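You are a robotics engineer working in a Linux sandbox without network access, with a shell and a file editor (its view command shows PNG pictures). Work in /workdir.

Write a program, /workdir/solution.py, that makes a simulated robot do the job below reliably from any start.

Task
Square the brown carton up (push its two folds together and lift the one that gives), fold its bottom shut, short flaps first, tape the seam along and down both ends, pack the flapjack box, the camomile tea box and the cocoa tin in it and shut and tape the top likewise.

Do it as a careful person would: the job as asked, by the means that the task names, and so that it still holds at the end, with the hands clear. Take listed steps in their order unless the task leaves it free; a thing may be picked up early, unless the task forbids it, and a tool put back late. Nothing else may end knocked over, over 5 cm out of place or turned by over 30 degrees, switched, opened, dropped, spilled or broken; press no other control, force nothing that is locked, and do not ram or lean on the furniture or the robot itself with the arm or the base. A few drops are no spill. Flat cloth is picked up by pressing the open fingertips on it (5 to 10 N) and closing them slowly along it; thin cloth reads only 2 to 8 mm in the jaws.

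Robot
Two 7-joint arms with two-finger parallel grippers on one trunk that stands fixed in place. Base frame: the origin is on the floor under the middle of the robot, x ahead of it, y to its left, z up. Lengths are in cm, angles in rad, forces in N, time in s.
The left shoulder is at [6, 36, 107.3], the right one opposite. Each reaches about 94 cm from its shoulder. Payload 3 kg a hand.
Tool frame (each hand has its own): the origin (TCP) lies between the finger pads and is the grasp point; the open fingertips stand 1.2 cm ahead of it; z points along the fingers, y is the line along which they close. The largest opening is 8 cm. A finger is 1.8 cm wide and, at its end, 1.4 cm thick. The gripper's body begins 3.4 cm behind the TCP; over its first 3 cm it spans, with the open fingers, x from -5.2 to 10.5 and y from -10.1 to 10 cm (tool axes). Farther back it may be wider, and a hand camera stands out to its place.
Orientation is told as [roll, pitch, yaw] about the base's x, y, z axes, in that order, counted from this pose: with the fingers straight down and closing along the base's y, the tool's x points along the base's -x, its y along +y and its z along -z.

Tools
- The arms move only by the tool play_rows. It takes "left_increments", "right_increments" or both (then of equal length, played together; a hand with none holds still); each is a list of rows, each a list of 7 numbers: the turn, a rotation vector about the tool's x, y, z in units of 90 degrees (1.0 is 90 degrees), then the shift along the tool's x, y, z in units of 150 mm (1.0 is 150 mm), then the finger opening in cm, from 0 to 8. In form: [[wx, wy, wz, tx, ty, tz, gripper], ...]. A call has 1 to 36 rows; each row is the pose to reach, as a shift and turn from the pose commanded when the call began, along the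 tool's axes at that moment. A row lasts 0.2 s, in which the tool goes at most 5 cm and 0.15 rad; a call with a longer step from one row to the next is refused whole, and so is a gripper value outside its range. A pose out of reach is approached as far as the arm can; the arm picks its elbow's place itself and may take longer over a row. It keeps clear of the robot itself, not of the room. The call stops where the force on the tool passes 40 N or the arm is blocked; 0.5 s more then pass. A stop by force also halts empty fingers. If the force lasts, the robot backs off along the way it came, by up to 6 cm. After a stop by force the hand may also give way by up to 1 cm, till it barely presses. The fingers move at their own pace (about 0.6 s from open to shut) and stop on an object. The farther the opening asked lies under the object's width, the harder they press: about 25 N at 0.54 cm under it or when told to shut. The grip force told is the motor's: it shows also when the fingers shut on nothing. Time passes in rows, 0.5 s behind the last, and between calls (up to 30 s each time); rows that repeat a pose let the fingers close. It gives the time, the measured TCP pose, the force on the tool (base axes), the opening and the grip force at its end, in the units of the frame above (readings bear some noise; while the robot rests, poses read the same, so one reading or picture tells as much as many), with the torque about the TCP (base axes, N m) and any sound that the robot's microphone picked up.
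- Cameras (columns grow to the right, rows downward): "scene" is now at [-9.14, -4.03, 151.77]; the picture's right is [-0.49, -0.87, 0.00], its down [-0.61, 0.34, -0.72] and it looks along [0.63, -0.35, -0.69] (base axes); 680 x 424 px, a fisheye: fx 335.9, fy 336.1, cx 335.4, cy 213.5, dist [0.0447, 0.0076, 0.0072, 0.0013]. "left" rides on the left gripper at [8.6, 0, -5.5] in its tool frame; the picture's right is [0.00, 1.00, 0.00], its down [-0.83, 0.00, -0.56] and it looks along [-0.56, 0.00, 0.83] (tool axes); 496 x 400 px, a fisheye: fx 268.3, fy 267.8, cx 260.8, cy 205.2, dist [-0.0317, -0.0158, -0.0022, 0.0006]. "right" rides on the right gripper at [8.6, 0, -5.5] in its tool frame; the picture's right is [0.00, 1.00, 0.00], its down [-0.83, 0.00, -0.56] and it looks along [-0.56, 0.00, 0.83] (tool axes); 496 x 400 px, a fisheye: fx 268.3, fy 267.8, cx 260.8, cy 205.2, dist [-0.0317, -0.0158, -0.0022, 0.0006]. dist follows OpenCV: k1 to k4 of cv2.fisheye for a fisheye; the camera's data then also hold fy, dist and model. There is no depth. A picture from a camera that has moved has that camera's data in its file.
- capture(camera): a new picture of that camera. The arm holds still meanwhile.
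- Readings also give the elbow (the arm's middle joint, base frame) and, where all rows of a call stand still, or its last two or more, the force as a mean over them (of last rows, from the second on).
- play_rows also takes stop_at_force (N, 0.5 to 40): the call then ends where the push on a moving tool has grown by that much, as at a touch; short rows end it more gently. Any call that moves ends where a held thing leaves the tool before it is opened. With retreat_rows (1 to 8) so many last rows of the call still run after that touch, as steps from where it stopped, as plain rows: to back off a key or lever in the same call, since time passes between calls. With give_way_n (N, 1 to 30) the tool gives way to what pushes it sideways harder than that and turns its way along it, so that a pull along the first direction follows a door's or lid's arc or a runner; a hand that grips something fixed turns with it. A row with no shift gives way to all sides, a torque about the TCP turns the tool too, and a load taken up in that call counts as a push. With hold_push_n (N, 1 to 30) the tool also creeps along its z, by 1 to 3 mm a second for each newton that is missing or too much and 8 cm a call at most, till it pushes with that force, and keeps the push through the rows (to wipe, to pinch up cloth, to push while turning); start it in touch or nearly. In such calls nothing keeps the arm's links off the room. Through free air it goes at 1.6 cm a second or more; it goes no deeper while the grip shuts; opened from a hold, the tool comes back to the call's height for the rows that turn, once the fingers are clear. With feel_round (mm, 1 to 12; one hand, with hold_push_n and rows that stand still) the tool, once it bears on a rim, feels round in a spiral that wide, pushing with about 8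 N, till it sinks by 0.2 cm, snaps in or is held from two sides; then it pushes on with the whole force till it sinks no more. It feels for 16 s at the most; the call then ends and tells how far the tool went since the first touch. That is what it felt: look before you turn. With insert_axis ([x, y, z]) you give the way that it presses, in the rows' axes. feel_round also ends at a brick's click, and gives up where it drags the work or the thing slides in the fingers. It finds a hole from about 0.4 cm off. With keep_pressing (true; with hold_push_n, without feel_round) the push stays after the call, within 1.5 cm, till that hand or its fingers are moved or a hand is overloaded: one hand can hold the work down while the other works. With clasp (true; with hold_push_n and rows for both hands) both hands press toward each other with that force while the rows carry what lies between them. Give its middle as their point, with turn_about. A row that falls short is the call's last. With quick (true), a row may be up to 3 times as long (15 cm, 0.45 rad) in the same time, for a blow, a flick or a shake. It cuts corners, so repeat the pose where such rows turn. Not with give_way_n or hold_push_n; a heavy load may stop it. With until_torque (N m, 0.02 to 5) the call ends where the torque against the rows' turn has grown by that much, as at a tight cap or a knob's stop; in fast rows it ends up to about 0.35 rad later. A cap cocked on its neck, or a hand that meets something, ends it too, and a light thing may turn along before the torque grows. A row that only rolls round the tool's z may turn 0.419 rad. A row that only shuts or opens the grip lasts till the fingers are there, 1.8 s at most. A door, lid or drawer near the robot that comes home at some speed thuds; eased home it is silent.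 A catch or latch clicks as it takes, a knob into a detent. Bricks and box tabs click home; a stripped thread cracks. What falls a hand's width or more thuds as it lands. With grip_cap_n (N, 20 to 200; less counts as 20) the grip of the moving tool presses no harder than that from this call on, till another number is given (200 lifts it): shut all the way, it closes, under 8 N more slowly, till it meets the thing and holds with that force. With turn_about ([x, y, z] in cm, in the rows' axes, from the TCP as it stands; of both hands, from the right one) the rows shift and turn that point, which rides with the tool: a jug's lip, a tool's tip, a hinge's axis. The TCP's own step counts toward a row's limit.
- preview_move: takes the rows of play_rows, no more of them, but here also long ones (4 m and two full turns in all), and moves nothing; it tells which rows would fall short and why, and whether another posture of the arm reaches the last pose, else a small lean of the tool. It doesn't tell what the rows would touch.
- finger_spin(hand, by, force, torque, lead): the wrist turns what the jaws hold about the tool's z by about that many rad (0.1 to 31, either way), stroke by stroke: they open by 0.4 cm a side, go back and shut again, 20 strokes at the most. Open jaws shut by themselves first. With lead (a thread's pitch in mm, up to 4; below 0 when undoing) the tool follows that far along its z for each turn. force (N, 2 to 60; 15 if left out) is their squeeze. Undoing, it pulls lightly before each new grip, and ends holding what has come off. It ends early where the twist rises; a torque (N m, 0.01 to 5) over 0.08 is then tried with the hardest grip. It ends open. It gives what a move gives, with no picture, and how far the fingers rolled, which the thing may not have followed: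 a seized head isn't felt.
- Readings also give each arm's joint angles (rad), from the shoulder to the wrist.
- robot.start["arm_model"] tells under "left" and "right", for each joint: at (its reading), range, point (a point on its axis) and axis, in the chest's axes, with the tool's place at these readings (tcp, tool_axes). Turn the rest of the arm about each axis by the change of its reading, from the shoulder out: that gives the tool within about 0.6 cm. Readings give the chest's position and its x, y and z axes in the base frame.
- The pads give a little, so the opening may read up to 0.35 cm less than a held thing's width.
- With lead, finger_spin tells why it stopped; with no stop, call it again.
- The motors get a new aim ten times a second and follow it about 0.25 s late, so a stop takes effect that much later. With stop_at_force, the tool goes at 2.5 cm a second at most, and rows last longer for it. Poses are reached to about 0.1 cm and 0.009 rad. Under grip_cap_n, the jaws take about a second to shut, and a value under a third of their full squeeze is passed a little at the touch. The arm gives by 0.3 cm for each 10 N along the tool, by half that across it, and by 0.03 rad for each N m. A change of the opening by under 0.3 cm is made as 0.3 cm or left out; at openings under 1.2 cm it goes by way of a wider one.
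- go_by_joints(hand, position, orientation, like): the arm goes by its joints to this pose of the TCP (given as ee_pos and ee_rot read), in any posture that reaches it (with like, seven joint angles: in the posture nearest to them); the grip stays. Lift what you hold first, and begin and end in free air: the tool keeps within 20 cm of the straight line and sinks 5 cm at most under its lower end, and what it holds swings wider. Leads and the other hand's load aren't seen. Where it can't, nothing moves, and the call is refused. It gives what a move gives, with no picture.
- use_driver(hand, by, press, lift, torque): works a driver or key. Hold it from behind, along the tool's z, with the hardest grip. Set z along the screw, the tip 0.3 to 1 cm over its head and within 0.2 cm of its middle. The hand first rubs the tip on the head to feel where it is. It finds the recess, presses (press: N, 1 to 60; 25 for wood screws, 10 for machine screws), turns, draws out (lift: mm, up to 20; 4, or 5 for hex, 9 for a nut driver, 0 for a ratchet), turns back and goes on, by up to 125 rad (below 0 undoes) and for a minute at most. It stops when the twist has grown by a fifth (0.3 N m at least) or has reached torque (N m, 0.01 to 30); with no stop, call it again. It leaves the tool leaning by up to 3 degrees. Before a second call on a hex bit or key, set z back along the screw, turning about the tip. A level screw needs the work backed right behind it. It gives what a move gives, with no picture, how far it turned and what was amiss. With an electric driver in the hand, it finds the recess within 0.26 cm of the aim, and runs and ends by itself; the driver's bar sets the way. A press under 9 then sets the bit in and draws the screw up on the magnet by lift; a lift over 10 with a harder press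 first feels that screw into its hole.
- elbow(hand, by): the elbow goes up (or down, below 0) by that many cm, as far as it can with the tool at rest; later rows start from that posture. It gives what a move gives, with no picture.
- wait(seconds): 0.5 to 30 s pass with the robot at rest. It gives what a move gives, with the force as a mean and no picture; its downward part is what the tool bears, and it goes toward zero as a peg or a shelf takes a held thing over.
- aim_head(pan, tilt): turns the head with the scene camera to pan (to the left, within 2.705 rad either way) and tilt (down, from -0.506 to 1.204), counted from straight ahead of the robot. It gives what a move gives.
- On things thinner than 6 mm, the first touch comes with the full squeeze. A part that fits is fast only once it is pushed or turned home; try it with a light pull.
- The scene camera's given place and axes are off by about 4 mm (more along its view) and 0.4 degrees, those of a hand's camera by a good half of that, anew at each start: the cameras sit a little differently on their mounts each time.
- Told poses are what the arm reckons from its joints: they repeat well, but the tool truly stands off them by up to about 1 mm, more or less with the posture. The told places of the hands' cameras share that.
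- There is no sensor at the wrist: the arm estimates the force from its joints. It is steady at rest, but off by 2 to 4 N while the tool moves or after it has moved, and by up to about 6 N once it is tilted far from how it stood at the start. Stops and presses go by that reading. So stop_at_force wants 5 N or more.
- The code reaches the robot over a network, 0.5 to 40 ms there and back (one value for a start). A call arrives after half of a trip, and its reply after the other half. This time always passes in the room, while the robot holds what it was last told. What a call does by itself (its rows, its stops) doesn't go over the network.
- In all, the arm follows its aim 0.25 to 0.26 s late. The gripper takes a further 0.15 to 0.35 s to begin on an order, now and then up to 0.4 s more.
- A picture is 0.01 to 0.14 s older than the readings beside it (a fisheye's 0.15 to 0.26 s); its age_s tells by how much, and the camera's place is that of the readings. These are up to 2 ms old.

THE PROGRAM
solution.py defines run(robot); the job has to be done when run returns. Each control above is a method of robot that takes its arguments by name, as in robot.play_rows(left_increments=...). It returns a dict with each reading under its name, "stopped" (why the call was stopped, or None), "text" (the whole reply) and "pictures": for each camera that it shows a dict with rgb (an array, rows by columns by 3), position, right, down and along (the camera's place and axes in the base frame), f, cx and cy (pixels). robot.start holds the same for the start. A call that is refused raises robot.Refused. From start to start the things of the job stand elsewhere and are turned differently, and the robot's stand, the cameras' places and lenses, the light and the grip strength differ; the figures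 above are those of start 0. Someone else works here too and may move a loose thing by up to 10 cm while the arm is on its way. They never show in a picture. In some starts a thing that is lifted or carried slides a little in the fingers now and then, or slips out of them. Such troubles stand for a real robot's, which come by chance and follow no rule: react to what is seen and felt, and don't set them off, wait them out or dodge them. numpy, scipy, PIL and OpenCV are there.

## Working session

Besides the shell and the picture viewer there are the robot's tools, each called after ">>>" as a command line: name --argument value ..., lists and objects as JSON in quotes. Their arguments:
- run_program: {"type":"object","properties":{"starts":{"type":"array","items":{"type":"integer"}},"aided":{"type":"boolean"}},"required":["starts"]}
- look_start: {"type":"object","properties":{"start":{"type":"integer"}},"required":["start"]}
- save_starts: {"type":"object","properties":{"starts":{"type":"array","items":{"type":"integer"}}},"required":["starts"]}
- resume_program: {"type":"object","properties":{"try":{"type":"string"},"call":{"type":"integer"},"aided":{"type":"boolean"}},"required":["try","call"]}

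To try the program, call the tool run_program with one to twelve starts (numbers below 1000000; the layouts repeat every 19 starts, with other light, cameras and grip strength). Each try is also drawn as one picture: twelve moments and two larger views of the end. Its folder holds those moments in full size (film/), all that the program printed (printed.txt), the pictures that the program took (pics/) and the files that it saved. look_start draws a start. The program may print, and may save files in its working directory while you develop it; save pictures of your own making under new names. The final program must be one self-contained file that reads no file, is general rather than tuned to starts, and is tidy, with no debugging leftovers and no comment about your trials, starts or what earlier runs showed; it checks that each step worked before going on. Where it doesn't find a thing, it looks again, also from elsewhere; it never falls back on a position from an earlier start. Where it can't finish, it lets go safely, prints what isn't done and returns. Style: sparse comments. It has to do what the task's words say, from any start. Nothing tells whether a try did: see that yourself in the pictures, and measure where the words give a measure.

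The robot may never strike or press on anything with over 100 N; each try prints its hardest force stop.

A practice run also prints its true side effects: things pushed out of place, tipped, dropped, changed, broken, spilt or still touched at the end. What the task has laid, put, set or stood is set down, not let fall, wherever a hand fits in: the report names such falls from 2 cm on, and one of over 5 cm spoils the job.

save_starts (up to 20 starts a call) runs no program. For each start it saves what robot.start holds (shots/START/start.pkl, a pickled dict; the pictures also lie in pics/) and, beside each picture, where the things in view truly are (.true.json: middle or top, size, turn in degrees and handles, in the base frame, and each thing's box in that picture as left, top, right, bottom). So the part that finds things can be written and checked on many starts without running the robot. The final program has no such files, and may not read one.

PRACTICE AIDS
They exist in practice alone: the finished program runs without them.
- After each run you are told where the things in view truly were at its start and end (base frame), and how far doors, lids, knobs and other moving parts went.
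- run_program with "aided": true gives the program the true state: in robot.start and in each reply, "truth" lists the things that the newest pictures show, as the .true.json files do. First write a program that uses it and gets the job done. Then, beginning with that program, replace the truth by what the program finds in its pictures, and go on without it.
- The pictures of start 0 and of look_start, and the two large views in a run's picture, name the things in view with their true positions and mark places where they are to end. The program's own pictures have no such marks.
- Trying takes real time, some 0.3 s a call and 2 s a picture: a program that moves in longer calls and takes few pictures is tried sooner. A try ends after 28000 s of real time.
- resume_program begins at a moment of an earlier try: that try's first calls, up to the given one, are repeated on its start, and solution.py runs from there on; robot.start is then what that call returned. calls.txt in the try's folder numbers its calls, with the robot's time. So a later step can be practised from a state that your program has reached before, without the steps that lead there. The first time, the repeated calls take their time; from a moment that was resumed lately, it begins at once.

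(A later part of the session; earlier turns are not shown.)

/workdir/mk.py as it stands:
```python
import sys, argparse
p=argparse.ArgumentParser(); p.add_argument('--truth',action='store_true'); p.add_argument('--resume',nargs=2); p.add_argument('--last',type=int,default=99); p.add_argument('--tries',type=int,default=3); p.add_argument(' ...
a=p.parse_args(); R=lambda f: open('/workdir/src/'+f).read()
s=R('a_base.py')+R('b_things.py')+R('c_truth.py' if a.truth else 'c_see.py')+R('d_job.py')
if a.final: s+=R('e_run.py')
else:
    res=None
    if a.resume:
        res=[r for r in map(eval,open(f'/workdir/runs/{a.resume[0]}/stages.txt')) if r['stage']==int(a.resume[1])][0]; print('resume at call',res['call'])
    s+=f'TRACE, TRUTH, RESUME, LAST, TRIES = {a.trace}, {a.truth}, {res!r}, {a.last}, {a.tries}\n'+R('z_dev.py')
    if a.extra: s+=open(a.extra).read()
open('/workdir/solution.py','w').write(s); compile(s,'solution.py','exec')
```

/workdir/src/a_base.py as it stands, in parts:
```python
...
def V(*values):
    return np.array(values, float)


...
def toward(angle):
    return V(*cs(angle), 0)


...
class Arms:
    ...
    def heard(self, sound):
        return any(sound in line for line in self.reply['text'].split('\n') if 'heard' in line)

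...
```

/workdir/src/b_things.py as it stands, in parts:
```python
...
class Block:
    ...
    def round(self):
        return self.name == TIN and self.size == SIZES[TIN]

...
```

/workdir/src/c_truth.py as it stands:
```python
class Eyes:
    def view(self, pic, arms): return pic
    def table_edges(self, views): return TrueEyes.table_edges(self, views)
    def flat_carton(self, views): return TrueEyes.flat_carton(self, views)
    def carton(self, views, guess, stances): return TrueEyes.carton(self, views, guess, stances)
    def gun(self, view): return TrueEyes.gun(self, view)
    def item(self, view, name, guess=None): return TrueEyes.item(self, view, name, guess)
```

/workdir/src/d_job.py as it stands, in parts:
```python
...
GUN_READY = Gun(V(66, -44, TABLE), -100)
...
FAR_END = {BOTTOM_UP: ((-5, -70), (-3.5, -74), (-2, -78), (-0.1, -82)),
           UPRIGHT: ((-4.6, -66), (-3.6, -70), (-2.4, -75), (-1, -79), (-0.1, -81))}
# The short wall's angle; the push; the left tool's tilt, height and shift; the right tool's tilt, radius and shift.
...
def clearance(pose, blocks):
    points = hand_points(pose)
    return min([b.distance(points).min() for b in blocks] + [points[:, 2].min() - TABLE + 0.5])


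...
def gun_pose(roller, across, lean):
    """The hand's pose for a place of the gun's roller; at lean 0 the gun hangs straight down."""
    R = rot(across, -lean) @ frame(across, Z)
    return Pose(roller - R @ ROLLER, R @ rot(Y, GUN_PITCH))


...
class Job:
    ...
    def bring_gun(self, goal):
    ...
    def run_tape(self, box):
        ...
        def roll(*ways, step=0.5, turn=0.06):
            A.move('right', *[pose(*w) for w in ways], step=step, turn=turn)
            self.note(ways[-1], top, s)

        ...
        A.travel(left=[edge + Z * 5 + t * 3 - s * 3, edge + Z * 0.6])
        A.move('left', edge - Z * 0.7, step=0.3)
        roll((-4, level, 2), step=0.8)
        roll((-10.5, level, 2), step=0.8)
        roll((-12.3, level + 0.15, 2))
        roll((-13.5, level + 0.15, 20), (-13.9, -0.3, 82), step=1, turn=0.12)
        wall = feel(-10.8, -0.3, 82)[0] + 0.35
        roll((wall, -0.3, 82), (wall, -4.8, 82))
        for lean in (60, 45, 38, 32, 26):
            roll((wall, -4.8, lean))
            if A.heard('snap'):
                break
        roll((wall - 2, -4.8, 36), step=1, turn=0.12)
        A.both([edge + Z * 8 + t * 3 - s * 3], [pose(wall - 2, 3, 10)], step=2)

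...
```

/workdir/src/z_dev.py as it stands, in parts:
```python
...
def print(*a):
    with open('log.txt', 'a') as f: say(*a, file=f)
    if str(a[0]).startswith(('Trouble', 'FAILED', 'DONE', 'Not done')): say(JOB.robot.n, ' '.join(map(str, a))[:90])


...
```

View /workdir/runs/062_start2/film.png

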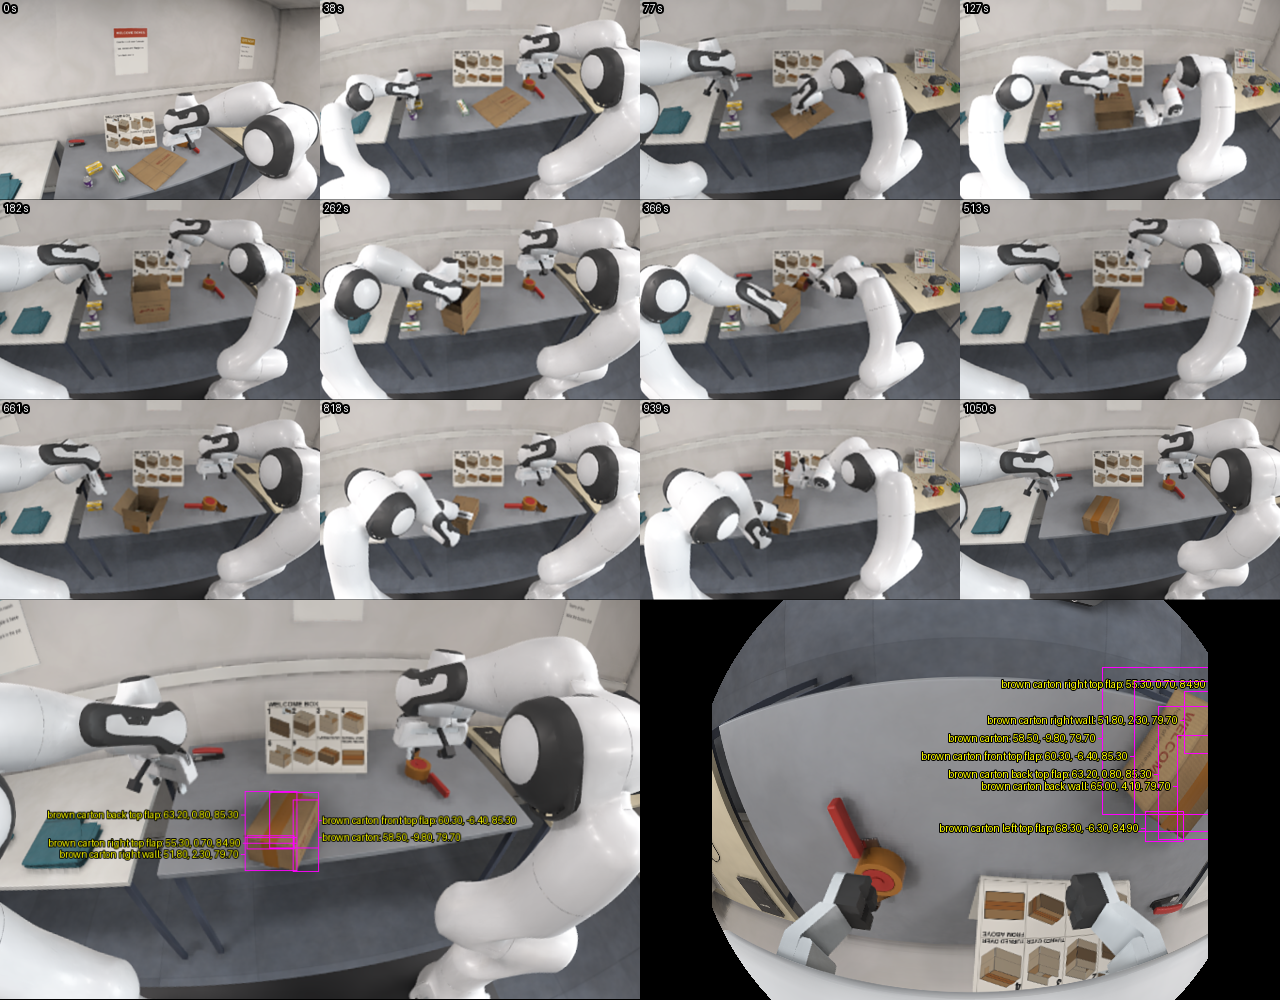

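```bash
cd /workdir && for d in runs/05[6-9]* runs/06*; do echo $d $(ls -l --time-style=full-iso $d/*.pkl 2>/dev/null | awk '{print $7}' | sort | sed -n '1p;$p' | cut -c1-8) $(ls -l --time-style=full-iso $d/film.png | awk '{print $7}' | cut -c1-8) $(tail -1 $d/calls.txt | cut -c1-60); done; nproc; head -30 runs/062_start2/calls.txt | cut -c1-150; du -sh runs; df -h /workdir | tail -1
```

```text
runs/056_start0 23:33:17 23:46:08 00:00:00 314 603.5 s play_rows
runs/057_start0 00:00:43 23:59:51 00:00:00 390 774.8 s play_rows
runs/058_start2 00:06:24 00:07:11 00:00:00 34 36.5 s play_rows
runs/058_start3 00:06:55 00:07:37 00:00:00 34 34.3 s play_rows
runs/058_start4 00:06:22 00:07:11 00:00:00 34 34.4 s play_rows
runs/058_start5 00:06:20 00:23:48 00:00:00 359 748.5 s play_rows
runs/058_start6 00:06:22 00:25:07 00:00:00 420 818.3 s play_rows
runs/059_start5 00:00:00 13 17.9 s play_rows
runs/060_start5 00:00:00 246 500.3 s play_rows
runs/061_start2 00:54:55 00:54:57 00:00:00 5 6.0 s capture
runs/062_start2 00:55:55 01:21:18 00:00:00 476 1050.0 s play_rows
2
1 1.3 s aim_head
2 4.8 s play_rows
3 5.9 s wait
4 5.9 s capture
5 6.0 s capture
6 9.7 s play_rows
7 12.2 s play_rows
8 13.3 s wait
9 13.3 s capture
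10 14.2 s play_rows
11 16.9 s play_rows
12 18.6 s play_rows
13 21.1 s play_rows
14 23.5 s play_rows
15 24.7 s play_rows
16 25.8 s play_rows
17 28.0 s play_rows
18 29.0 s wait
19 29.1 s capture
20 30.4 s play_rows
21 32.9 s play_rows
22 34.6 s play_rows
23 37.7 s play_rows
24 40.1 s play_rows
25 41.2 s play_rows
26 42.4 s play_rows
27 46.5 s play_rows
28 47.5 s wait
29 47.5 s capture
30 48.6 s play_rows
743M	runs
/dev/vda        252G  2.2G   79G   3% /
```

```bash
cd /workdir
cat > /tmp/c.py <<'E'
exec(open('src/a_base.py').read()+open('src/b_things.py').read()+open('src/d_job.py').read())
s,t=toward(-28),toward(62)
for h,l in ((-4.6,-66),(-4.1,-68),(-3.6,-70),(-3,-72.5),(-2.4,-75),(-1.7,-77),(-1,-79),(-0.1,-81),(-4.6,-64),(-3.6,-68),(-2.4,-72),(-1,-77),(-0.1,-80),(-4.8,82),(-4.8,60)):
    P=gun_pose(V(62,-3,85.52)+s*11.6*(1 if l<0 else -1)+Z*h,t,l)
    pts=np.array([(x,y,z) for x in (-1.8,1.8) for y in (-10.1,10.1) for z in (-3.4,-9)]+[(0,y,z) for y in (-10.1,10.1) for z in (-3.4,-9)])
    z=(P.p+pts@P.R.T)[:,2]; print(h,l,P.p.round(1),(z[:8].min()-74).round(2),(z[8:].min()-74).round(2),pts[z.argmin()])
E
python /tmp/c.py; grep -h "grip" runs/058_start[56]/log.txt | head -5; grep -h -A7 "14.0,-4.6" runs/057*/log.txt runs/058_start[56]/log.txt | cut -c1-70
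```

```text
-4.6 -66 [ 88.2 -16.9  85. ] 0.21 0.92 [-1.8 10.1 -9. ]
-4.1 -68 [ 88.3 -17.   84.9] 0.07 0.72 [-1.8 10.1 -9. ]
-3.6 -70 [ 88.4 -17.1  84.8] -0.07 0.53 [-1.8 10.1 -9. ]
-3 -72.5 [ 88.5 -17.1  84.6] -0.25 0.27 [-1.8 10.1 -9. ]
-2.4 -75 [ 88.6 -17.1  84.4] -0.42 0.03 [-1.8 10.1 -9. ]
-1.7 -77 [ 88.6 -17.2  84.4] -0.32 0.08 [-1.8 10.1 -9. ]
-1 -79 [ 88.6 -17.2  84.5] -0.2 0.13 [-1.8 10.1 -9. ]
-0.1 -81 [ 88.6 -17.1  84.7] 0.12 0.4 [-1.8 10.1 -9. ]
-4.6 -64 [ 88.1 -16.9  85.7] 0.86 1.63 [-1.8 10.1 -9. ]
-3.6 -68 [ 88.3 -17.   85.4] 0.57 1.22 [-1.8 10.1 -9. ]
-2.4 -72 [ 88.5 -17.1  85.3] 0.5 1.04 [-1.8 10.1 -9. ]
-1 -77 [ 88.6 -17.2  85.1] 0.38 0.78 [-1.8 10.1 -9. ]
-0.1 -80 [ 88.6 -17.2  85. ] 0.41 0.71 [-1.8 10.1 -9. ]
-4.8 82 [36.3 10.7 86.8] 2.27 2.51 [ -1.8 -10.1  -9. ]
-4.8 60 [39.4  9.  92.9] 8.23 9.1 [ -1.8 -10.1  -9. ]
    14.0,-4.6,-66 d0.13,-0.09 F-2,-5 T-0.11 w2.18 L20 
    12.3,-4.6,-66 d0.36,-0.06 F5,-3 T-0.34 w2.18 L25 
    12.3,-3.6,-70 d0.39,-0.32 F5,-5 T-0.55 w2.18 L26 
    12.3,-2.4,-75 d0.39,-0.08 F7,-3 T-0.33 w2.18 L25 r
    12.3,-1.0,-79 d0.41,-0.06 F8,-4 T-0.36 w2.18 L26 r
    12.3,-0.1,-81 d0.46,-0.18 F7,-5 T-0.35 w2.18 L26 
    11.5,0.8,0 d0.03,0.07 F-1,-4 T-0.09 w2.18 L26 
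    9.0,0.8,2 d0.91,0.43 F6,5 T-0.94 w2.32 L25 
--
    14.0,-4.6,-66 d0.14,-0.18 F-4,3 T0.00 w2.19 L21 
    13.4,-4.6,-66 d0.03,-0.13 F1,2 T0.02 w2.19 L23 
    13.4,-3.6,-70 d0.00,-0.22 F-2,1 T-0.38 w2.19 L23 
    13.4,-2.4,-75 d0.18,-0.16 F-1,6 T-0.55 w2.19 L23 
    13.4,-1.0,-79 d0.04,-0.34 F-0,4 T-0.57 w2.19 L24 
    13.4,-0.1,-81 d-0.01,-0.31 F-3,-1 T-0.14 w2.19 L23 
    12.6,0.8,0 d-0.05,-0.14 F-3,-1 T0.04 w2.19 L24 
    9.0,0.8,2 d0.92,0.01 F5,2 T-0.97 w2.38 L23 rgrep: runs/057*/log.txt: No such file or directory
```

```bash
cd /workdir && python - <<'E'
import re
p='src/d_job.py'; s=open(p).read()
s=s.replace("UPRIGHT: ((-4.6, -66), (-3.6, -70), (-2.4, -75), (-1, -79), (-0.1, -81))}","UPRIGHT: ((-4.5, -65), (-3.6, -68), (-2.4, -72), (-1, -77), (-0.1, -80))}")
s=s.replace("""        for lean in (60, 45, 38, 32, 26):
            roll((wall, -4.8, lean))
            if A.heard('snap'):
                break
""","""        for lean in (60, 45, 38, 32, 26):
            if not A.heard('snap'):
                roll((wall, -4.8, lean))
""")
open(p,'w').write(s)
E
cat > dev/x_early.py <<'E'
_steps = Job.steps
Job.steps = lambda self: _steps(self)[:4] + [('gun', lambda: self.bring_gun(GUN_READY)), _steps(self)[-1]]
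E
python mk.py --tries 2 --extra dev/x_early.py
```

```text
(no output)
```

>>> run_program --starts '[3,4,7,8,9,10,11,12]' --aided true

```text
start 3: the program ran to its end; ended at 279 s after 140 calls; force stops 0; side effects: none; picture: runs/063_start3/film.png
truly, at the start (base frame, cm): brown carton middle [72.8, -25.9, 74.2], turned -74.0 degrees; flapjack box middle [68.9, 16.9, 76.1], turned 23.0 degrees; brown carton inside top [68.1, -27.3, 81.8], turned -74.0 degrees; camomile tea box middle [71.8, -5.4, 76.4], turned 74.0 degrees; cocoa tin middle [60.9, -2.8, 76.8], turned -109.0 degrees; brown carton front bottom flap middle [63.8, -28.5, 74.2], turned to 0.0 degrees (shut 90.0, open 0.0); brown carton left bottom flap middle [63.2, -25.0, 74.8], turned to 0.0 degrees (shut 90.0, open 0.0); brown carton back bottom flap middle [68.0, -42.9, 75.1], turned to 0.0 degrees (shut 90.0, open 0.0); brown carton left wall middle [71.9, -22.5, 74.8], turned to 2.0 degrees (shut 90.0, open 0.0); brown carton back wall middle [77.0, -40.3, 75.1], turned to 178.0 degrees (shut 90.0, open 0.0)
truly, at the end (base frame, cm): brown carton middle [57.7, -9.4, 87.1], turned -28.0 degrees; flapjack box middle [65.5, 31.0, 76.1], turned 90.0 degrees; brown carton inside top [61.3, -2.6, 92.1], turned -28.0 degrees; camomile tea box middle [75.2, 31.3, 76.4], turned 90.0 degrees; cocoa tin middle [56.0, 31.3, 76.8], turned -139.0 degrees; brown carton left bottom flap middle [52.1, 2.3, 96.1], turned to 0.0 degrees (shut 90.0, open 0.0); brown carton back bottom flap middle [66.4, 3.6, 96.5], turned to -3.6 degrees (shut 90.0, open 0.0); brown carton left wall middle [52.1, 2.3, 87.1], turned to 84.1 degrees (shut 90.0, open 0.0); brown carton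 back wall middle [66.3, 3.4, 87.1], turned to 95.9 degrees (shut 90.0, open 0.0); brown carton front bottom flap middle [57.7, -9.4, 96.5], turned to -0.4 degrees (shut 90.0, open 0.0); brown carton left top flap middle [52.1, 2.3, 78.2], turned to 0.0 degrees (shut 90.0, open 0.0); brown carton right bottom flap middle [69.4, -6.6, 94.7], turned to 51.2 degrees (shut 90.0, open 0.0); brown carton back top flap middle [66.3, 3.4, 77.8], turned to 0.2 degrees (shut 90.0, open 0.0); red tape gun middle [70.7, -65.8, 76.9], turned 21.0 degrees; brown carton right wall middle [71.8, -8.3, 87.1], turned to 84.1 degrees (shut 90.0, open 0.0); brown carton front top flap middle [57.8, -9.3, 77.8], turned to 1.2 degrees (shut 90.0, open 0.0)
truly, parts that move: brown carton front bottom flap turns from 90 (shut) to 0 (open) degrees: 0 at the start, -0.4 to 0.8 on the way, -0.4 at the end; brown carton left bottom flap turns from 90 (shut) to 0 (open) degrees: 0 at the start, 0 to 0 on the way, 0 at the end; brown carton back bottom flap turns from 90 (shut) to 0 (open) degrees: 0 at the start, -3.6 to 0 on the way, -3.6 at the end; brown carton left wall turns from 90 (shut) to 0 (open) degrees: 2 at the start, 2 to 91.1 on the way, 84.1 at the end; brown carton back wall turns from 90 (shut) to 0 (open) degrees: 178 at the start, 88.9 to 178 on the way, 95.9 at the end; brown carton back top flap turns from 90 (shut) to 0 (open) degrees: 0 at the start, 0 to 0.2 on the way, 0.2 at the end; brown carton left top flap turns from 90 (shut) to 0 (open) degrees: 0 at the start, 0 to 0 on the way, 0 at the end; brown carton front top flap turns from 90 (shut) to 0 (open) degrees: 0 at the start, 0 to 1.9 on the way, 1.2 at the end
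140 DONE 140

start 4: the program ran to its end; ended at 273 s after 140 calls; force stops 0; side effects: none; picture: runs/063_start4/film.png
truly, at the start (base frame, cm): brown carton middle [70.1, -21.3, 74.2], turned -75.0 degrees; flapjack box middle [58.6, 4.1, 76.1], turned 122.0 degrees; brown carton inside top [65.3, -22.6, 81.8], turned -75.0 degrees; camomile tea box middle [78.7, 17.1, 76.4], turned 166.0 degrees; cocoa tin middle [69.6, 1.6, 76.8], turned 38.0 degrees; brown carton front bottom flap middle [61.1, -23.7, 74.2], turned to 0.0 degrees (shut 90.0, open 0.0); brown carton back bottom flap middle [64.9, -38.2, 75.1], turned to 0.0 degrees (shut 90.0, open 0.0); brown carton left bottom flap middle [60.5, -20.2, 74.8], turned to 0.0 degrees (shut 90.0, open 0.0); brown carton left wall middle [69.2, -17.9, 74.8], turned to 2.0 degrees (shut 90.0, open 0.0); brown carton back wall middle [74.0, -35.8, 75.1], turned to 178.0 degrees (shut 90.0, open 0.0)
truly, at the end (base frame, cm): brown carton middle [57.9, -9.5, 87.1], turned -28.0 degrees; flapjack box middle [56.2, 32.7, 76.1], turned 89.0 degrees; brown carton inside top [61.5, -2.7, 92.1], turned -28.0 degrees; camomile tea box middle [75.0, 31.2, 76.4], turned 90.0 degrees; cocoa tin middle [65.5, 32.8, 76.8], turned 9.0 degrees; brown carton left bottom flap middle [52.3, 2.2, 96.1], turned to 0.0 degrees (shut 90.0, open 0.0); brown carton back bottom flap middle [66.5, 3.5, 96.5], turned to -3.4 degrees (shut 90.0, open 0.0); brown carton left wall middle [52.3, 2.2, 87.1], turned to 84.4 degrees (shut 90.0, open 0.0); brown carton back wall middle [66.4, 3.3, 87.1], turned to 95.6 degrees (shut 90.0, open 0.0); brown carton front bottom flap middle [57.9, -9.5, 96.5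], turned to -0.0 degrees (shut 90.0, open 0.0); brown carton left top flap middle [52.3, 2.2, 78.2], turned to 0.0 degrees (shut 90.0, open 0.0); brown carton right bottom flap middle [69.5, -6.7, 94.7], turned to 52.2 degrees (shut 90.0, open 0.0); brown carton back top flap middle [66.3, 3.3, 77.8], turned to 0.4 degrees (shut 90.0, open 0.0); brown carton right wall middle [72.0, -8.4, 87.1], turned to 84.4 degrees (shut 90.0, open 0.0); red tape gun middle [77.2, -60.2, 76.9], turned -7.0 degrees; brown carton front top flap middle [57.9, -9.5, 77.8], turned to 1.2 degrees (shut 90.0, open 0.0)
truly, parts that move: brown carton front bottom flap turns from 90 (shut) to 0 (open) degrees: 0 at the start, 0 to 0.7 on the way, -0 at the end; brown carton back bottom flap turns from 90 (shut) to 0 (open) degrees: 0 at the start, -3.4 to 0 on the way, -3.4 at the end; brown carton left bottom flap turns from 90 (shut) to 0 (open) degrees: 0 at the start, 0 to 0 on the way, 0 at the end; brown carton left wall turns from 90 (shut) to 0 (open) degrees: 2 at the start, 2 to 91.2 on the way, 84.4 at the end; brown carton back wall turns from 90 (shut) to 0 (open) degrees: 178 at the start, 88.8 to 178 on the way, 95.6 at the end; brown carton back top flap turns from 90 (shut) to 0 (open) degrees: 0 at the start, 0 to 0.4 on the way, 0.4 at the end; brown carton left top flap turns from 90 (shut) to 0 (open) degrees: 0 at the start, 0 to 0 on the way, 0 at the end; stapler arm turns from 0 (shut) to 9 (open) degrees: -0 at the start, -0 to -0 on the way, -0 at the end
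140 DONE 140

start 7: the program ran to its end; ended at 275 s after 140 calls; force stops 0; side effects: none; picture: runs/063_start7/film.png
truly, at the start (base frame, cm): flapjack box middle [62.6, 9.3, 76.1], turned 64.0 degrees; brown carton inside top [69.1, -18.2, 81.8], turned -111.0 degrees; camomile tea box middle [77.1, 1.4, 76.4], turned 166.0 degrees; cocoa tin middle [51.3, 10.5, 76.8], turned 155.0 degrees; brown carton back bottom flap middle [59.6, -30.5, 75.1], turned to 0.0 degrees (shut 90.0, open 0.0); brown carton front bottom flap middle [65.0, -16.6, 74.2], turned to 0.0 degrees (shut 90.0, open 0.0); brown carton left bottom flap middle [66.6, -13.4, 74.8], turned to 0.0 degrees (shut 90.0, open 0.0); brown carton back wall middle [68.3, -33.9, 75.1], turned to 178.0 degrees (shut 90.0, open 0.0); brown carton left wall middle [75.0, -16.7, 74.8], turned to 2.0 degrees (shut 90.0, open 0.0); brown carton back top flap middle [77.1, -37.3, 75.1], turned to 0.0 degrees (shut 90.0, open 0.0); brown carton front top flap middle [82.5, -23.4, 74.2], turned to 0.0 degrees (shut 90.0, open 0.0); brown carton left top flap middle [83.4, -19.9, 74.8], turned to 0.0 degrees (shut 90.0, open 0.0)
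truly, at the end (base frame, cm): brown carton middle [57.8, -9.5, 87.1], turned -28.0 degrees; flapjack box middle [65.6, 33.1, 76.1], turned 90.0 degrees; brown carton inside top [61.4, -2.7, 92.1], turned -28.0 degrees; camomile tea box middle [75.0, 33.1, 76.4], turned 90.0 degrees; cocoa tin middle [56.1, 33.2, 76.8], turned 125.0 degrees; brown carton left bottom flap middle [52.1, 2.2, 96.1], turned to 0.0 degrees (shut 90.0, open 0.0); brown carton back bottom flap middle [66.2, 3.6, 96.5], turned to -3.1 degrees (shut 90.0, open 0.0); brown carton left wall middle [52.1, 2.2, 87.1], turned to 84.9 degrees (shut 90.0, open 0.0); brown carton back wall middle [66.1, 3.4, 87.1], turned to 95.1 degrees (shut 90.0, open 0.0); brown carton front bottom flap middle [57.8, -9.5, 96.5], turned to -0.0 degrees (shut 90.0, open 0.0); brown carton left top flap middle [52.1, 2.2, 78.2], turned to 0.0 degrees (shut 90.0, open 0.0); brown carton right bottom flap middle [69.2, -6.6, 94.5], turned to 54.3 degrees (shut 90.0, open 0.0); brown carton back top flap middle [66.1, 3.4, 77.8], turned to 0.3 degrees (shut 90.0, open 0.0); red tape gun middle [77.7, -53.4, 76.9], turned 12.0 degrees; brown carton right wall middle [71.8, -8.3, 87.1], turned to 84.9 degrees (shut 90.0, open 0.0); brown carton front top flap middle [57.8, -9.5, 77.8], turned to 1.4 degrees (shut 90.0, open 0.0)
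truly, parts that move: brown carton back bottom flap turns from 90 (shut) to 0 (open) degrees: 0 at the start, -3.1 to 0 on the way, -3.1 at the end; brown carton front bottom flap turns from 90 (shut) to 0 (open) degrees: 0 at the start, -0.1 to 0.1 on the way, -0 at the end; brown carton left bottom flap turns from 90 (shut) to 0 (open) degrees: 0 at the start, 0 to 0 on the way, 0 at the end; brown carton back wall turns from 90 (shut) to 0 (open) degrees: 178 at the start, 88.5 to 178 on the way, 95.1 at the end; brown carton left wall turns from 90 (shut) to 0 (open) degrees: 2 at the start, 2 to 91.5 on the way, 84.9 at the end; brown carton back top flap turns from 90 (shut) to 0 (open) degrees: 0 at the start, 0 to 0.3 on the way, 0.3 at the end; brown carton front top flap turns from 90 (shut) to 0 (open) degrees: 0 at the start, 0 to 1.5 on the way, 1.4 at the end; brown carton left top flap turns from 90 (shut) to 0 (open) degrees: 0 at the start, 0 to 0 on the way, 0 at the end
140 DONE 140

start 8: the program ran to its end; ended at 278 s after 144 calls; force stops 0; side effects: none; picture: runs/063_start8/film.png
truly, at the start (base frame, cm): brown carton middle [62.4, -13.0, 74.2], turned -86.0 degrees; flapjack box middle [73.8, 20.5, 76.1], turned -177.0 degrees; brown carton inside top [57.5, -13.4, 81.8], turned -86.0 degrees; camomile tea box middle [82.0, 0.7, 76.4], turned 142.0 degrees; cocoa tin middle [67.7, 6.4, 76.8], turned -36.0 degrees; brown carton back bottom flap middle [54.0, -28.6, 75.1], turned to 0.0 degrees (shut 90.0, open 0.0); brown carton front bottom flap middle [53.1, -13.7, 74.2], turned to 0.0 degrees (shut 90.0, open 0.0); brown carton back wall middle [63.4, -28.0, 75.1], turned to 178.0 degrees (shut 90.0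, open 0.0); brown carton left bottom flap middle [53.2, -10.1, 74.8], turned to 0.0 degrees (shut 90.0, open 0.0); brown carton left wall middle [62.2, -9.5, 74.8], turned to 2.0 degrees (shut 90.0, open 0.0); brown carton back top flap middle [72.8, -27.4, 75.1], turned to 0.0 degrees (shut 90.0, open 0.0); brown carton left top flap middle [71.2, -8.9, 74.8], turned to 0.0 degrees (shut 90.0, open 0.0); brown carton front top flap middle [71.8, -12.4, 74.2], turned to 0.0 degrees (shut 90.0, open 0.0)
truly, at the end (base frame, cm): brown carton middle [57.7, -9.4, 87.1], turned -28.0 degrees; flapjack box middle [59.7, 33.2, 76.1], turned 90.0 degrees; brown carton inside top [61.3, -2.6, 92.1], turned -28.0 degrees; camomile tea box middle [78.7, 33.3, 76.4], turned 90.0 degrees; cocoa tin middle [69.1, 33.2, 76.8], turned -66.0 degrees; brown carton left bottom flap middle [52.2, 2.3, 96.1], turned to 0.0 degrees (shut 90.0, open 0.0); brown carton back bottom flap middle [66.5, 3.6, 96.5], turned to -3.9 degrees (shut 90.0, open 0.0); brown carton left wall middle [52.2, 2.3, 87.1], turned to 83.5 degrees (shut 90.0, open 0.0); brown carton back wall middle [66.4, 3.3, 87.1], turned to 96.5 degrees (shut 90.0, open 0.0); brown carton front bottom flap middle [57.7, -9.4, 96.5], turned to -0.1 degrees (shut 90.0, open 0.0); brown carton left top flap middle [52.2, 2.3, 78.2], turned to 0.0 degrees (shut 90.0, open 0.0); brown carton right bottom flap middle [69.5, -6.7, 94.8], turned to 49.2 degrees (shut 90.0, open 0.0); brown carton back top flap middle [66.3, 3.3, 77.8], turned to 0.6 degrees (shut 90.0, open 0.0); brown carton right wall middle [71.9, -8.3, 87.1], turned to 83.5 degrees (shut 90.0, open 0.0); red tape gun middle [79.3, -55.9, 76.9], turned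 7.0 degrees; brown carton front top flap middle [57.7, -9.3, 77.8], turned to 1.1 degrees (shut 90.0, open 0.0)
truly, parts that move: brown carton back bottom flap turns from 90 (shut) to 0 (open) degrees: 0 at the start, -3.9 to 0 on the way, -3.9 at the end; brown carton front bottom flap turns from 90 (shut) to 0 (open) degrees: 0 at the start, -0.1 to 0.3 on the way, -0.1 at the end; brown carton back wall turns from 90 (shut) to 0 (open) degrees: 178 at the start, 89 to 178 on the way, 96.5 at the end; brown carton left bottom flap turns from 90 (shut) to 0 (open) degrees: 0 at the start, 0 to 0 on the way, 0 at the end; brown carton left wall turns from 90 (shut) to 0 (open) degrees: 2 at the start, 2 to 91 on the way, 83.5 at the end; brown carton back top flap turns from 90 (shut) to 0 (open) degrees: 0 at the start, 0 to 0.6 on the way, 0.6 at the end; brown carton left top flap turns from 90 (shut) to 0 (open) degrees: 0 at the start, 0 to 0 on the way, 0 at the end; brown carton front top flap turns from 90 (shut) to 0 (open) degrees: 0 at the start, 0 to 2 on the way, 1.1 at the end
12 Trouble: something is in the way of the left hand
144 DONE 144

start 9: the program ran to its end; ended at 277 s after 139 calls; force stops 0; side effects: none; picture: runs/063_start9/film.png
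truly, at the start (base frame, cm): brown carton middle [62.1, -14.0, 74.2], turned -63.0 degrees; flapjack box middle [66.4, 19.0, 76.1], turned -92.0 degrees; brown carton inside top [57.7, -16.2, 81.8], turned -63.0 degrees; camomile tea box middle [84.0, 7.3, 76.4], turned -19.0 degrees; cocoa tin middle [60.7, 6.6, 76.8], turned -69.0 degrees; brown carton back bottom flap middle [60.5, -31.6, 75.1], turned to 0.0 degrees (shut 90.0, open 0.0); brown carton back wall middle [68.9, -27.3, 75.1], turned to 178.0 degrees (shut 90.0, open 0.0); brown carton front bottom flap middle [53.8, -18.2, 74.2], turned to 0.0 degrees (shut 90.0, open 0.0); brown carton back top flap middle [77.3, -23.1, 75.1], turned to 0.0 degrees (shut 90.0, open 0.0); brown carton left bottom flap middle [52.5, -14.9, 74.8], turned to 0.0 degrees (shut 90.0, open 0.0); brown carton left wall middle [60.5, -10.8, 74.8], turned to 2.0 degrees (shut 90.0, open 0.0); brown carton front top flap middle [70.5, -9.7, 74.2], turned to 0.0 degrees (shut 90.0, open 0.0); brown carton left top flap middle [68.6, -6.8, 74.8], turned to 0.0 degrees (shut 90.0, open 0.0); red tape gun middle [81.3, -53.6, 76.9], turned 1.0 degrees
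truly, at the end (base frame, cm): brown carton middle [57.7, -9.3, 87.1], turned -28.0 degrees; flapjack box middle [65.6, 33.1, 76.1], turned -90.0 degrees; brown carton inside top [61.4, -2.5, 92.1], turned -28.0 degrees; camomile tea box middle [74.8, 32.9, 76.4], turned -90.0 degrees; cocoa tin middle [56.1, 33.1, 76.8], turned -99.0 degrees; brown carton left bottom flap middle [52.1, 2.4, 96.1], turned to 0.0 degrees (shut 90.0, open 0.0); brown carton back bottom flap middle [66.3, 3.8, 96.5], turned to -3.2 degrees (shut 90.0, open 0.0); brown carton left wall middle [52.1, 2.4, 87.1], turned to 84.7 degrees (shut 90.0, open 0.0); brown carton back wall middle [66.2, 3.6, 87.1], turned to 95.3 degrees (shut 90.0, open 0.0); brown carton front bottom flap middle [57.7, -9.3, 96.5], turned to -0.3 degrees (shut 90.0, open 0.0); brown carton left top flap middle [52.1, 2.4, 78.2], turned to 0.0 degrees (shut 90.0, open 0.0); brown carton right bottom flap middle [69.2, -6.5, 94.6], turned to 53.7 degrees (shut 90.0, open 0.0); brown carton back top flap middle [66.1, 3.5, 77.8], turned to 0.5 degrees (shut 90.0, open 0.0); brown carton right wall middle [71.8, -8.1, 87.1], turned to 84.7 degrees (shut 90.0, open 0.0); red tape gun middle [81.2, -53.9, 76.9], turned 1.0 degrees; brown carton front top flap middle [57.8, -9.2, 77.8], turned to 1.2 degrees (shut 90.0, open 0.0)
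truly, parts that move: brown carton back bottom flap turns from 90 (shut) to 0 (open) degrees: 0 at the start, -3.2 to 0 on the way, -3.2 at the end; brown carton back wall turns from 90 (shut) to 0 (open) degrees: 178 at the start, 88.6 to 178 on the way, 95.3 at the end; brown carton front bottom flap turns from 90 (shut) to 0 (open) degrees: 0 at the start, -0.3 to 0.4 on the way, -0.3 at the end; brown carton back top flap turns from 90 (shut) to 0 (open) degrees: 0 at the start, 0 to 0.5 on the way, 0.5 at the end; brown carton left bottom flap turns from 90 (shut) to 0 (open) degrees: 0 at the start, 0 to 0 on the way, 0 at the end; brown carton left wall turns from 90 (shut) to 0 (open) degrees: 2 at the start, 2 to 91.4 on the way, 84.7 at the end; brown carton front top flap turns from 90 (shut) to 0 (open) degrees: 0 at the start, 0 to 1.5 on the way, 1.2 at the end; brown carton left top flap turns from 90 (shut) to 0 (open) degrees: 0 at the start, 0 to 0 on the way, 0 at the end
139 DONE 139

start 10: the program ran to its end; ended at 261 s after 133 calls; force stops 0; side effects: none; picture: runs/063_start10/film.png
truly, at the start (base frame, cm): brown carton middle [65.6, -16.6, 74.2], turned -49.0 degrees; flapjack box middle [65.9, 16.4, 76.1], turned -119.0 degrees; brown carton inside top [61.9, -19.8, 81.8], turned -49.0 degrees; camomile tea box middle [84.3, 19.2, 76.4], turned 94.0 degrees; cocoa tin middle [54.3, 3.8, 76.8], turned -53.0 degrees; brown carton front bottom flap middle [58.5, -22.7, 74.2], turned to 0.0 degrees (shut 90.0, open 0.0); brown carton left bottom flap middle [56.5, -19.8, 74.8], turned to 0.0 degrees (shut 90.0, open 0.0); brown carton back bottom flap middle [68.3, -34.1, 75.1], turned to 0.0 degrees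 (shut 90.0, open 0.0); brown carton left wall middle [63.3, -13.9, 74.8], turned to 2.0 degrees (shut 90.0, open 0.0); brown carton back wall middle [75.4, -28.0, 75.1], turned to 178.0 degrees (shut 90.0, open 0.0); brown carton left top flap middle [70.2, -8.1, 74.8], turned to 0.0 degrees (shut 90.0, open 0.0); brown carton front top flap middle [72.7, -10.5, 74.2], turned to 0.0 degrees (shut 90.0, open 0.0); brown carton back top flap middle [82.5, -21.8, 75.1], turned to 0.0 degrees (shut 90.0, open 0.0); red tape gun middle [70.5, -53.4, 76.9], turned 2.0 degrees
truly, at the end (base frame, cm): brown carton middle [57.4, -9.2, 87.1], turned -28.0 degrees; flapjack box middle [65.6, 32.9, 76.1], turned -90.0 degrees; brown carton inside top [61.0, -2.5, 92.1], turned -28.0 degrees; camomile tea box middle [75.0, 32.8, 76.4], turned 91.0 degrees; cocoa tin middle [56.2, 32.9, 76.8], turned -83.0 degrees; brown carton left bottom flap middle [52.1, 2.2, 96.1], turned to -0.0 degrees (shut 90.0, open 0.0); brown carton back bottom flap middle [66.7, 3.4, 96.5], turned to -4.9 degrees (shut 90.0, open 0.0); brown carton left wall middle [52.1, 2.2, 87.1], turned to 81.2 degrees (shut 90.0, open 0.0); brown carton back wall middle [66.5, 3.1, 87.1], turned to 98.8 degrees (shut 90.0, open 0.0); brown carton front bottom flap middle [57.4, -9.3, 96.5], turned to -0.3 degrees (shut 90.0, open 0.0); brown carton left top flap middle [52.1, 2.2, 78.2], turned to 0.0 degrees (shut 90.0, open 0.0); brown carton right bottom flap middle [69.8, -6.8, 95.2], turned to 42.0 degrees (shut 90.0, open 0.0); red tape gun middle [70.6, -53.4, 76.9], turned 3.0 degrees; brown carton back top flap middle [66.5, 3.1, 77.8], turned to 0.1 degrees (shut 90.0, open 0.0); brown carton right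 wall middle [71.9, -8.3, 87.1], turned to 81.2 degrees (shut 90.0, open 0.0); brown carton front top flap middle [57.5, -9.2, 77.8], turned to 1.4 degrees (shut 90.0, open 0.0)
truly, parts that move: brown carton front bottom flap turns from 90 (shut) to 0 (open) degrees: 0 at the start, -0.3 to 1.8 on the way, -0.3 at the end; brown carton left bottom flap turns from 90 (shut) to 0 (open) degrees: 0 at the start, 0 to 0 on the way, -0 at the end; brown carton back bottom flap turns from 90 (shut) to 0 (open) degrees: 0 at the start, -4.9 to 0 on the way, -4.9 at the end; brown carton left wall turns from 90 (shut) to 0 (open) degrees: 2 at the start, 2 to 91.3 on the way, 81.2 at the end; brown carton back wall turns from 90 (shut) to 0 (open) degrees: 178 at the start, 88.7 to 178 on the way, 98.8 at the end; brown carton left top flap turns from 90 (shut) to 0 (open) degrees: 0 at the start, 0 to 0 on the way, 0 at the end; brown carton front top flap turns from 90 (shut) to 0 (open) degrees: 0 at the start, 0 to 4.4 on the way, 1.4 at the end; brown carton back top flap turns from 90 (shut) to 0 (open) degrees: 0 at the start, -0.1 to 0.1 on the way, 0.1 at the end
133 DONE 133

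start 11: the program ran to its end; ended at 294 s after 152 calls; force stops 0; side effects: none; picture: runs/063_start11/film.png
truly, at the start (base frame, cm): brown carton middle [71.4, -21.0, 74.2], turned -87.0 degrees; flapjack box middle [63.8, 0.1, 76.1], turned 18.0 degrees; brown carton inside top [66.5, -21.3, 81.8], turned -87.0 degrees; camomile tea box middle [66.4, 20.3, 76.4], turned -8.0 degrees; cocoa tin middle [81.1, -2.2, 76.8], turned 77.0 degrees; brown carton back bottom flap middle [62.8, -36.4, 75.1], turned to 0.0 degrees (shut 90.0, open 0.0); brown carton front bottom flap middle [62.1, -21.5, 74.2], turned to 0.0 degrees (shut 90.0, open 0.0); brown carton left bottom flap middle [62.3, -18.0, 74.8], turned to 0.0 degrees (shut 90.0, open 0.0); brown carton back wall middle [72.1, -36.0, 75.1], turned to 178.0 degrees (shut 90.0, open 0.0); brown carton left wall middle [71.3, -17.5, 74.8], turned to 2.0 degrees (shut 90.0, open 0.0); brown carton back top flap middle [81.5, -35.6, 75.1], turned to 0.0 degrees (shut 90.0, open 0.0); brown carton front top flap middle [80.8, -20.6, 74.2], turned to 0.0 degrees (shut 90.0, open 0.0); brown carton left top flap middle [80.2, -17.1, 74.8], turned to 0.0 degrees (shut 90.0, open 0.0)
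truly, at the end (base frame, cm): brown carton middle [58.0, -9.6, 87.1], turned -28.0 degrees; flapjack box middle [68.8, 33.1, 76.1], turned -90.0 degrees; brown carton inside top [61.6, -2.9, 92.1], turned -28.0 degrees; camomile tea box middle [59.2, 32.9, 76.4], turned -90.0 degrees; cocoa tin middle [78.0, 33.1, 76.8], turned 47.0 degrees; brown carton left bottom flap middle [52.4, 2.1, 96.1], turned to 0.0 degrees (shut 90.0, open 0.0); brown carton back bottom flap middle [66.7, 3.3, 96.5], turned to -3.7 degrees (shut 90.0, open 0.0); brown carton left wall middle [52.4, 2.0, 87.1], turned to 84.0 degrees (shut 90.0, open 0.0); brown carton back wall middle [66.6, 3.1, 87.1], turned to 96.0 degrees (shut 90.0, open 0.0); brown carton front bottom flap middle [58.0, -9.6, 96.5], turned to 0.1 degrees (shut 90.0, open 0.0); brown carton left top flap middle [52.4, 2.0, 78.2], turned to 0.0 degrees (shut 90.0, open 0.0); brown carton right bottom flap middle [69.7, -6.9, 94.7], turned to 51.1 degrees (shut 90.0, open 0.0); brown carton back top flap middle [66.6, 3.1, 77.8], turned to 0.3 degrees (shut 90.0, open 0.0); brown carton right wall middle [72.1, -8.6, 87.1], turned to 84.0 degrees (shut 90.0, open 0.0); brown carton front top flap middle [58.0, -9.6, 77.8], turned to 1.3 degrees (shut 90.0, open 0.0); red tape gun middle [82.7, -57.5, 76.9], turned 33.0 degrees
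truly, parts that move: brown carton back bottom flap turns from 90 (shut) to 0 (open) degrees: 0 at the start, -3.7 to 0 on the way, -3.7 at the end; brown carton front bottom flap turns from 90 (shut) to 0 (open) degrees: 0 at the start, 0 to 0.5 on the way, 0.1 at the end; brown carton left bottom flap turns from 90 (shut) to 0 (open) degrees: 0 at the start, 0 to 0 on the way, 0 at the end; brown carton back wall turns from 90 (shut) to 0 (open) degrees: 178 at the start, 89.3 to 178 on the way, 96 at the end; brown carton left wall turns from 90 (shut) to 0 (open) degrees: 2 at the start, 2 to 90.7 on the way, 84 at the end; brown carton back top flap turns from 90 (shut) to 0 (open) degrees: 0 at the start, 0 to 0.3 on the way, 0.3 at the end; brown carton front top flap turns from 90 (shut) to 0 (open) degrees: 0 at the start, 0 to 2.7 on the way, 1.3 at the end; brown carton left top flap turns from 90 (shut) to 0 (open) degrees: 0 at the start, 0 to 0 on the way, 0 at the end
13 Trouble: the left hand missed its hold
152 DONE 152

start 12: the program ran to its end; ended at 286 s after 155 calls; force stops 0; side effects: none; picture: runs/063_start12/film.png
truly, at the start (base frame, cm): brown carton middle [70.3, -23.4, 74.2], turned -65.0 degrees; flapjack box middle [79.1, 17.5, 76.1], turned 79.0 degrees; brown carton inside top [65.8, -25.5, 81.8], turned -65.0 degrees; camomile tea box middle [83.0, -2.9, 76.4], turned 4.0 degrees; cocoa tin middle [60.0, 7.1, 76.8], turned 84.0 degrees; brown carton front bottom flap middle [61.8, -27.4, 74.2], turned to 0.0 degrees (shut 90.0, open 0.0); brown carton left bottom flap middle [60.7, -24.1, 74.8], turned to 0.0 degrees (shut 90.0, open 0.0); brown carton back bottom flap middle [68.2, -41.0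, 75.1], turned to 0.0 degrees (shut 90.0, open 0.0); brown carton left wall middle [68.8, -20.3, 74.8], turned to 2.0 degrees (shut 90.0, open 0.0); brown carton back wall middle [76.6, -37.0, 75.1], turned to 178.0 degrees (shut 90.0, open 0.0)
truly, at the end (base frame, cm): brown carton middle [58.0, -9.8, 87.1], turned -28.0 degrees; flapjack box middle [78.2, 31.1, 76.1], turned 90.0 degrees; brown carton inside top [61.6, -3.0, 92.1], turned -28.0 degrees; camomile tea box middle [68.6, 31.0, 76.4], turned 90.0 degrees; cocoa tin middle [59.3, 31.2, 76.8], turned 54.0 degrees; brown carton left bottom flap middle [52.4, 1.9, 96.1], turned to 0.0 degrees (shut 90.0, open 0.0); brown carton back bottom flap middle [66.7, 3.2, 96.5], turned to -3.8 degrees (shut 90.0, open 0.0); brown carton left wall middle [52.4, 1.9, 87.1], turned to 83.9 degrees (shut 90.0, open 0.0); brown carton back wall middle [66.6, 3.0, 87.1], turned to 96.1 degrees (shut 90.0, open 0.0); brown carton front bottom flap middle [58.0, -9.8, 96.5], turned to 0.1 degrees (shut 90.0, open 0.0); brown carton left top flap middle [52.4, 1.9, 78.2], turned to 0.0 degrees (shut 90.0, open 0.0); brown carton right bottom flap middle [69.7, -7.0, 94.7], turned to 50.7 degrees (shut 90.0, open 0.0); brown carton back top flap middle [66.6, 3.0, 77.8], turned to 0.2 degrees (shut 90.0, open 0.0); red tape gun middle [78.6, -56.1, 76.9], turned -3.0 degrees; brown carton right wall middle [72.2, -8.6, 87.1], turned to 83.9 degrees (shut 90.0, open 0.0); brown carton front top flap middle [58.0, -9.7, 77.8], turned to 1.4 degrees (shut 90.0, open 0.0)
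truly, parts that move: brown carton front bottom flap turns from 90 (shut) to 0 (open) degrees: 0 at the start, 0 to 0.2 on the way, 0.1 at the end; brown carton left bottom flap turns from 90 (shut) to 0 (open) degrees: 0 at the start, 0 to 0 on the way, 0 at the end; brown carton back bottom flap turns from 90 (shut) to 0 (open) degrees: 0 at the start, -3.8 to 0 on the way, -3.8 at the end; brown carton left wall turns from 90 (shut) to 0 (open) degrees: 2 at the start, 2 to 91.1 on the way, 83.9 at the end; brown carton back wall turns from 90 (shut) to 0 (open) degrees: 178 at the start, 88.9 to 178 on the way, 96.1 at the end; brown carton back top flap turns from 90 (shut) to 0 (open) degrees: 0 at the start, 0 to 0.2 on the way, 0.2 at the end; brown carton left top flap turns from 90 (shut) to 0 (open) degrees: 0 at the start, 0 to 0 on the way, 0 at the end; brown carton front top flap turns from 90 (shut) to 0 (open) degrees: 0 at the start, 0 to 2.9 on the way, 1.4 at the end
155 DONE 155
```

```bash
cd /workdir
for s in 8 11; do echo "--- $s"; sed -n 1,24p runs/063_start$s/log.txt | cut -c1-170; done; grep -h "grip right 2" runs/063_start*/log.txt | awk '{print $4}' | tr '\n' ' '; grep -h "SHORT\|STOP\|None" runs/063_start*/log.txt | grep -v "true None" | cut -c1-150; grep -h " gun " runs/063_start*/log.txt | awk '{print $3}' | sort -n | head -5 | tr '\n' ' '
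```

```text
--- 8
== 0 look round 0
  5 table_edges 0.00 [52.6 49.4]  | true [52.4 49.4] 
  5 flat_carton 1.33 lying (62.2,-13.6) -86.1 sk2   | true lying (62.4,-13.0) -86.0 sk2  
  5 gun 0.88 (75.0,-57.8) 9.5   | true None 
  5 item 0.59 coco (67.5,6.1) 0 h5.6  | true coco (67.7,6.4) -36 h5.6 
  5 item 0.80 flap (73.8,20.2) 182 h4.2  | true flap (73.8,20.5) -177 h4.2 
  5 item 0.60 camo (81.8,0.4) 143 h4.8  | true camo (82.0,0.7) 142 h4.8 
== 1 clear the table 5
  9 item 0.73 flap (73.9,20.3) 3 h4.2  | true flap (73.8,20.5) -177 h4.2 
  at 11 ['clear_table:899', 'park:863', 'take:830', 'approach:205', 'require:24'] [-0.7 -1.2  2.2] [ 0.4 -0.2  1.4] 7.2 8.0 [74.  20.3 79.4] [ 56. -42. 108.]
Trouble: something is in the way of the left hand
  17 item 0.83 flap (67.7,14.1) 180 h4.2  | true flap (67.5,14.3) -177 h4.2 
  20 item 0.83 coco (67.7,6.2) 0 h5.6  | true coco (67.7,6.4) -36 h5.6 
    grip left 5.35 20.4
  30 item 0.63 flap (67.7,14.0) 4 h4.2  | true flap (67.5,14.3) -177 h4.2 
    grip left 4.6 20.7
  40 item 1.12 camo (82.0,0.4) 142 h4.8  | true camo (82.0,0.7) 142 h4.8 
    grip left 5.08 21.0
== 2 square the carton up 47
  50 flat_carton 1.28 lying (62.1,-13.5) -86.0 sk2   | true lying (62.4,-13.0) -86.0 sk2  
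  57 flat_carton 1.27 lying (66.0,-9.8) -94.0 sk2   | true lying (66.4,-9.8) -95.0 sk2  
  82 carton 1.08 lying (67.7,-8.2) -87.3 sk84   | true lying (68.1,-8.1) -88.0 sk86  4s
    grip right 0.33 21.6
  95 carton 1.19 bottom up (66.1,-9.5) -88.9 sk82 r0 l0 f54 n9  | true bottom up (66.3,-9.5) -90.0 sk85 r0 l-2 n0 f50 4s
--- 11
== 0 look round 0
  5 table_edges 0.00 [52.2 44.8]  | true [52.2 45. ] 
  5 flat_carton 1.27 lying (71.2,-21.5) -86.3 sk2   | true lying (71.4,-21.0) -87.0 sk2  
  5 gun 1.09 (80.0,-61.2) 33.7   | true None 
  5 item 0.97 coco (80.9,-2.2) 0 h5.6  | true coco (81.1,-2.2) 77 h5.6 
  5 item 0.85 flap (63.7,0.1) 17 h4.2  | true flap (63.8,0.1) 18 h4.2 
  5 item 0.74 camo (66.2,20.5) -10 h4.8  | true camo (66.4,20.3) -8 h4.8 
== 1 clear the table 5
  9 item 0.93 camo (66.3,20.4) 172 h4.8  | true camo (66.4,20.3) -8 h4.8 
    grip left 0.04 0.0
  at 12 ['clear_table:899', 'park:863', 'take:831', 'gr:1571', 'grip:239', 'require:24'] [0.5 0.1 0.4] [0.  1.3 0.2] 0.04 7.99 [66.3 20.4 77.3] [ 56. -42. 108.]
Trouble: the left hand missed its hold
  18 item 0.82 camo (61.3,12.8) 164 h4.8  | true camo (61.5,12.6) -16 h4.8 
  21 item 0.90 camo (61.4,12.7) 164 h4.8  | true camo (61.5,12.6) -16 h4.8 
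    grip left 5.08 18.4
  31 item 0.59 flap (63.7,0.3) 18 h4.2  | true flap (63.8,0.1) 18 h4.2 
    grip left 4.59 18.6
  41 item 1.00 coco (81.2,-2.2) 0 h5.6  | true coco (81.1,-2.2) 77 h5.6 
    grip left 5.33 18.8
== 2 square the carton up 48
  51 flat_carton 1.30 lying (71.2,-21.2) -86.9 sk2   | true lying (71.4,-21.0) -87.0 sk2  
  58 flat_carton 1.30 lying (64.8,-10.2) -87.2 sk2   | true lying (65.1,-10.0) -88.0 sk2  
  65 flat_carton 1.33 lying (65.8,-10.2) -93.4 sk2   | true lying (66.2,-10.0) -94.0 sk2  
  90 carton 1.19 lying (67.6,-8.2) -87.9 sk85   | true lying (67.6,-8.5) -88.0 sk86  4s
38.6 39.1 32.3 32.2 29.8 29.0 30.8 31.3 23.2 23.1 20.7 21.2 20.4 21.2 44.8 44.7   5 item 0.25 None  | true coco (60.0,7.1) 84 h5.6 
  8 item 0.36 None  | true coco (60.0,7.1) 84 h5.6 
  11 item 0.45 None  | true camo (83.0,-2.9) 4 h4.8 
  14 item 0.46 None  | true camo (83.0,-2.9) 4 h4.8 
  17 item 0.48 None  | true camo (83.0,-2.9) 4 h4.8 
  9 item 0.46 None  | true flap (66.4,19.0) -92 h4.2 
gun gun gun gun gun 
```

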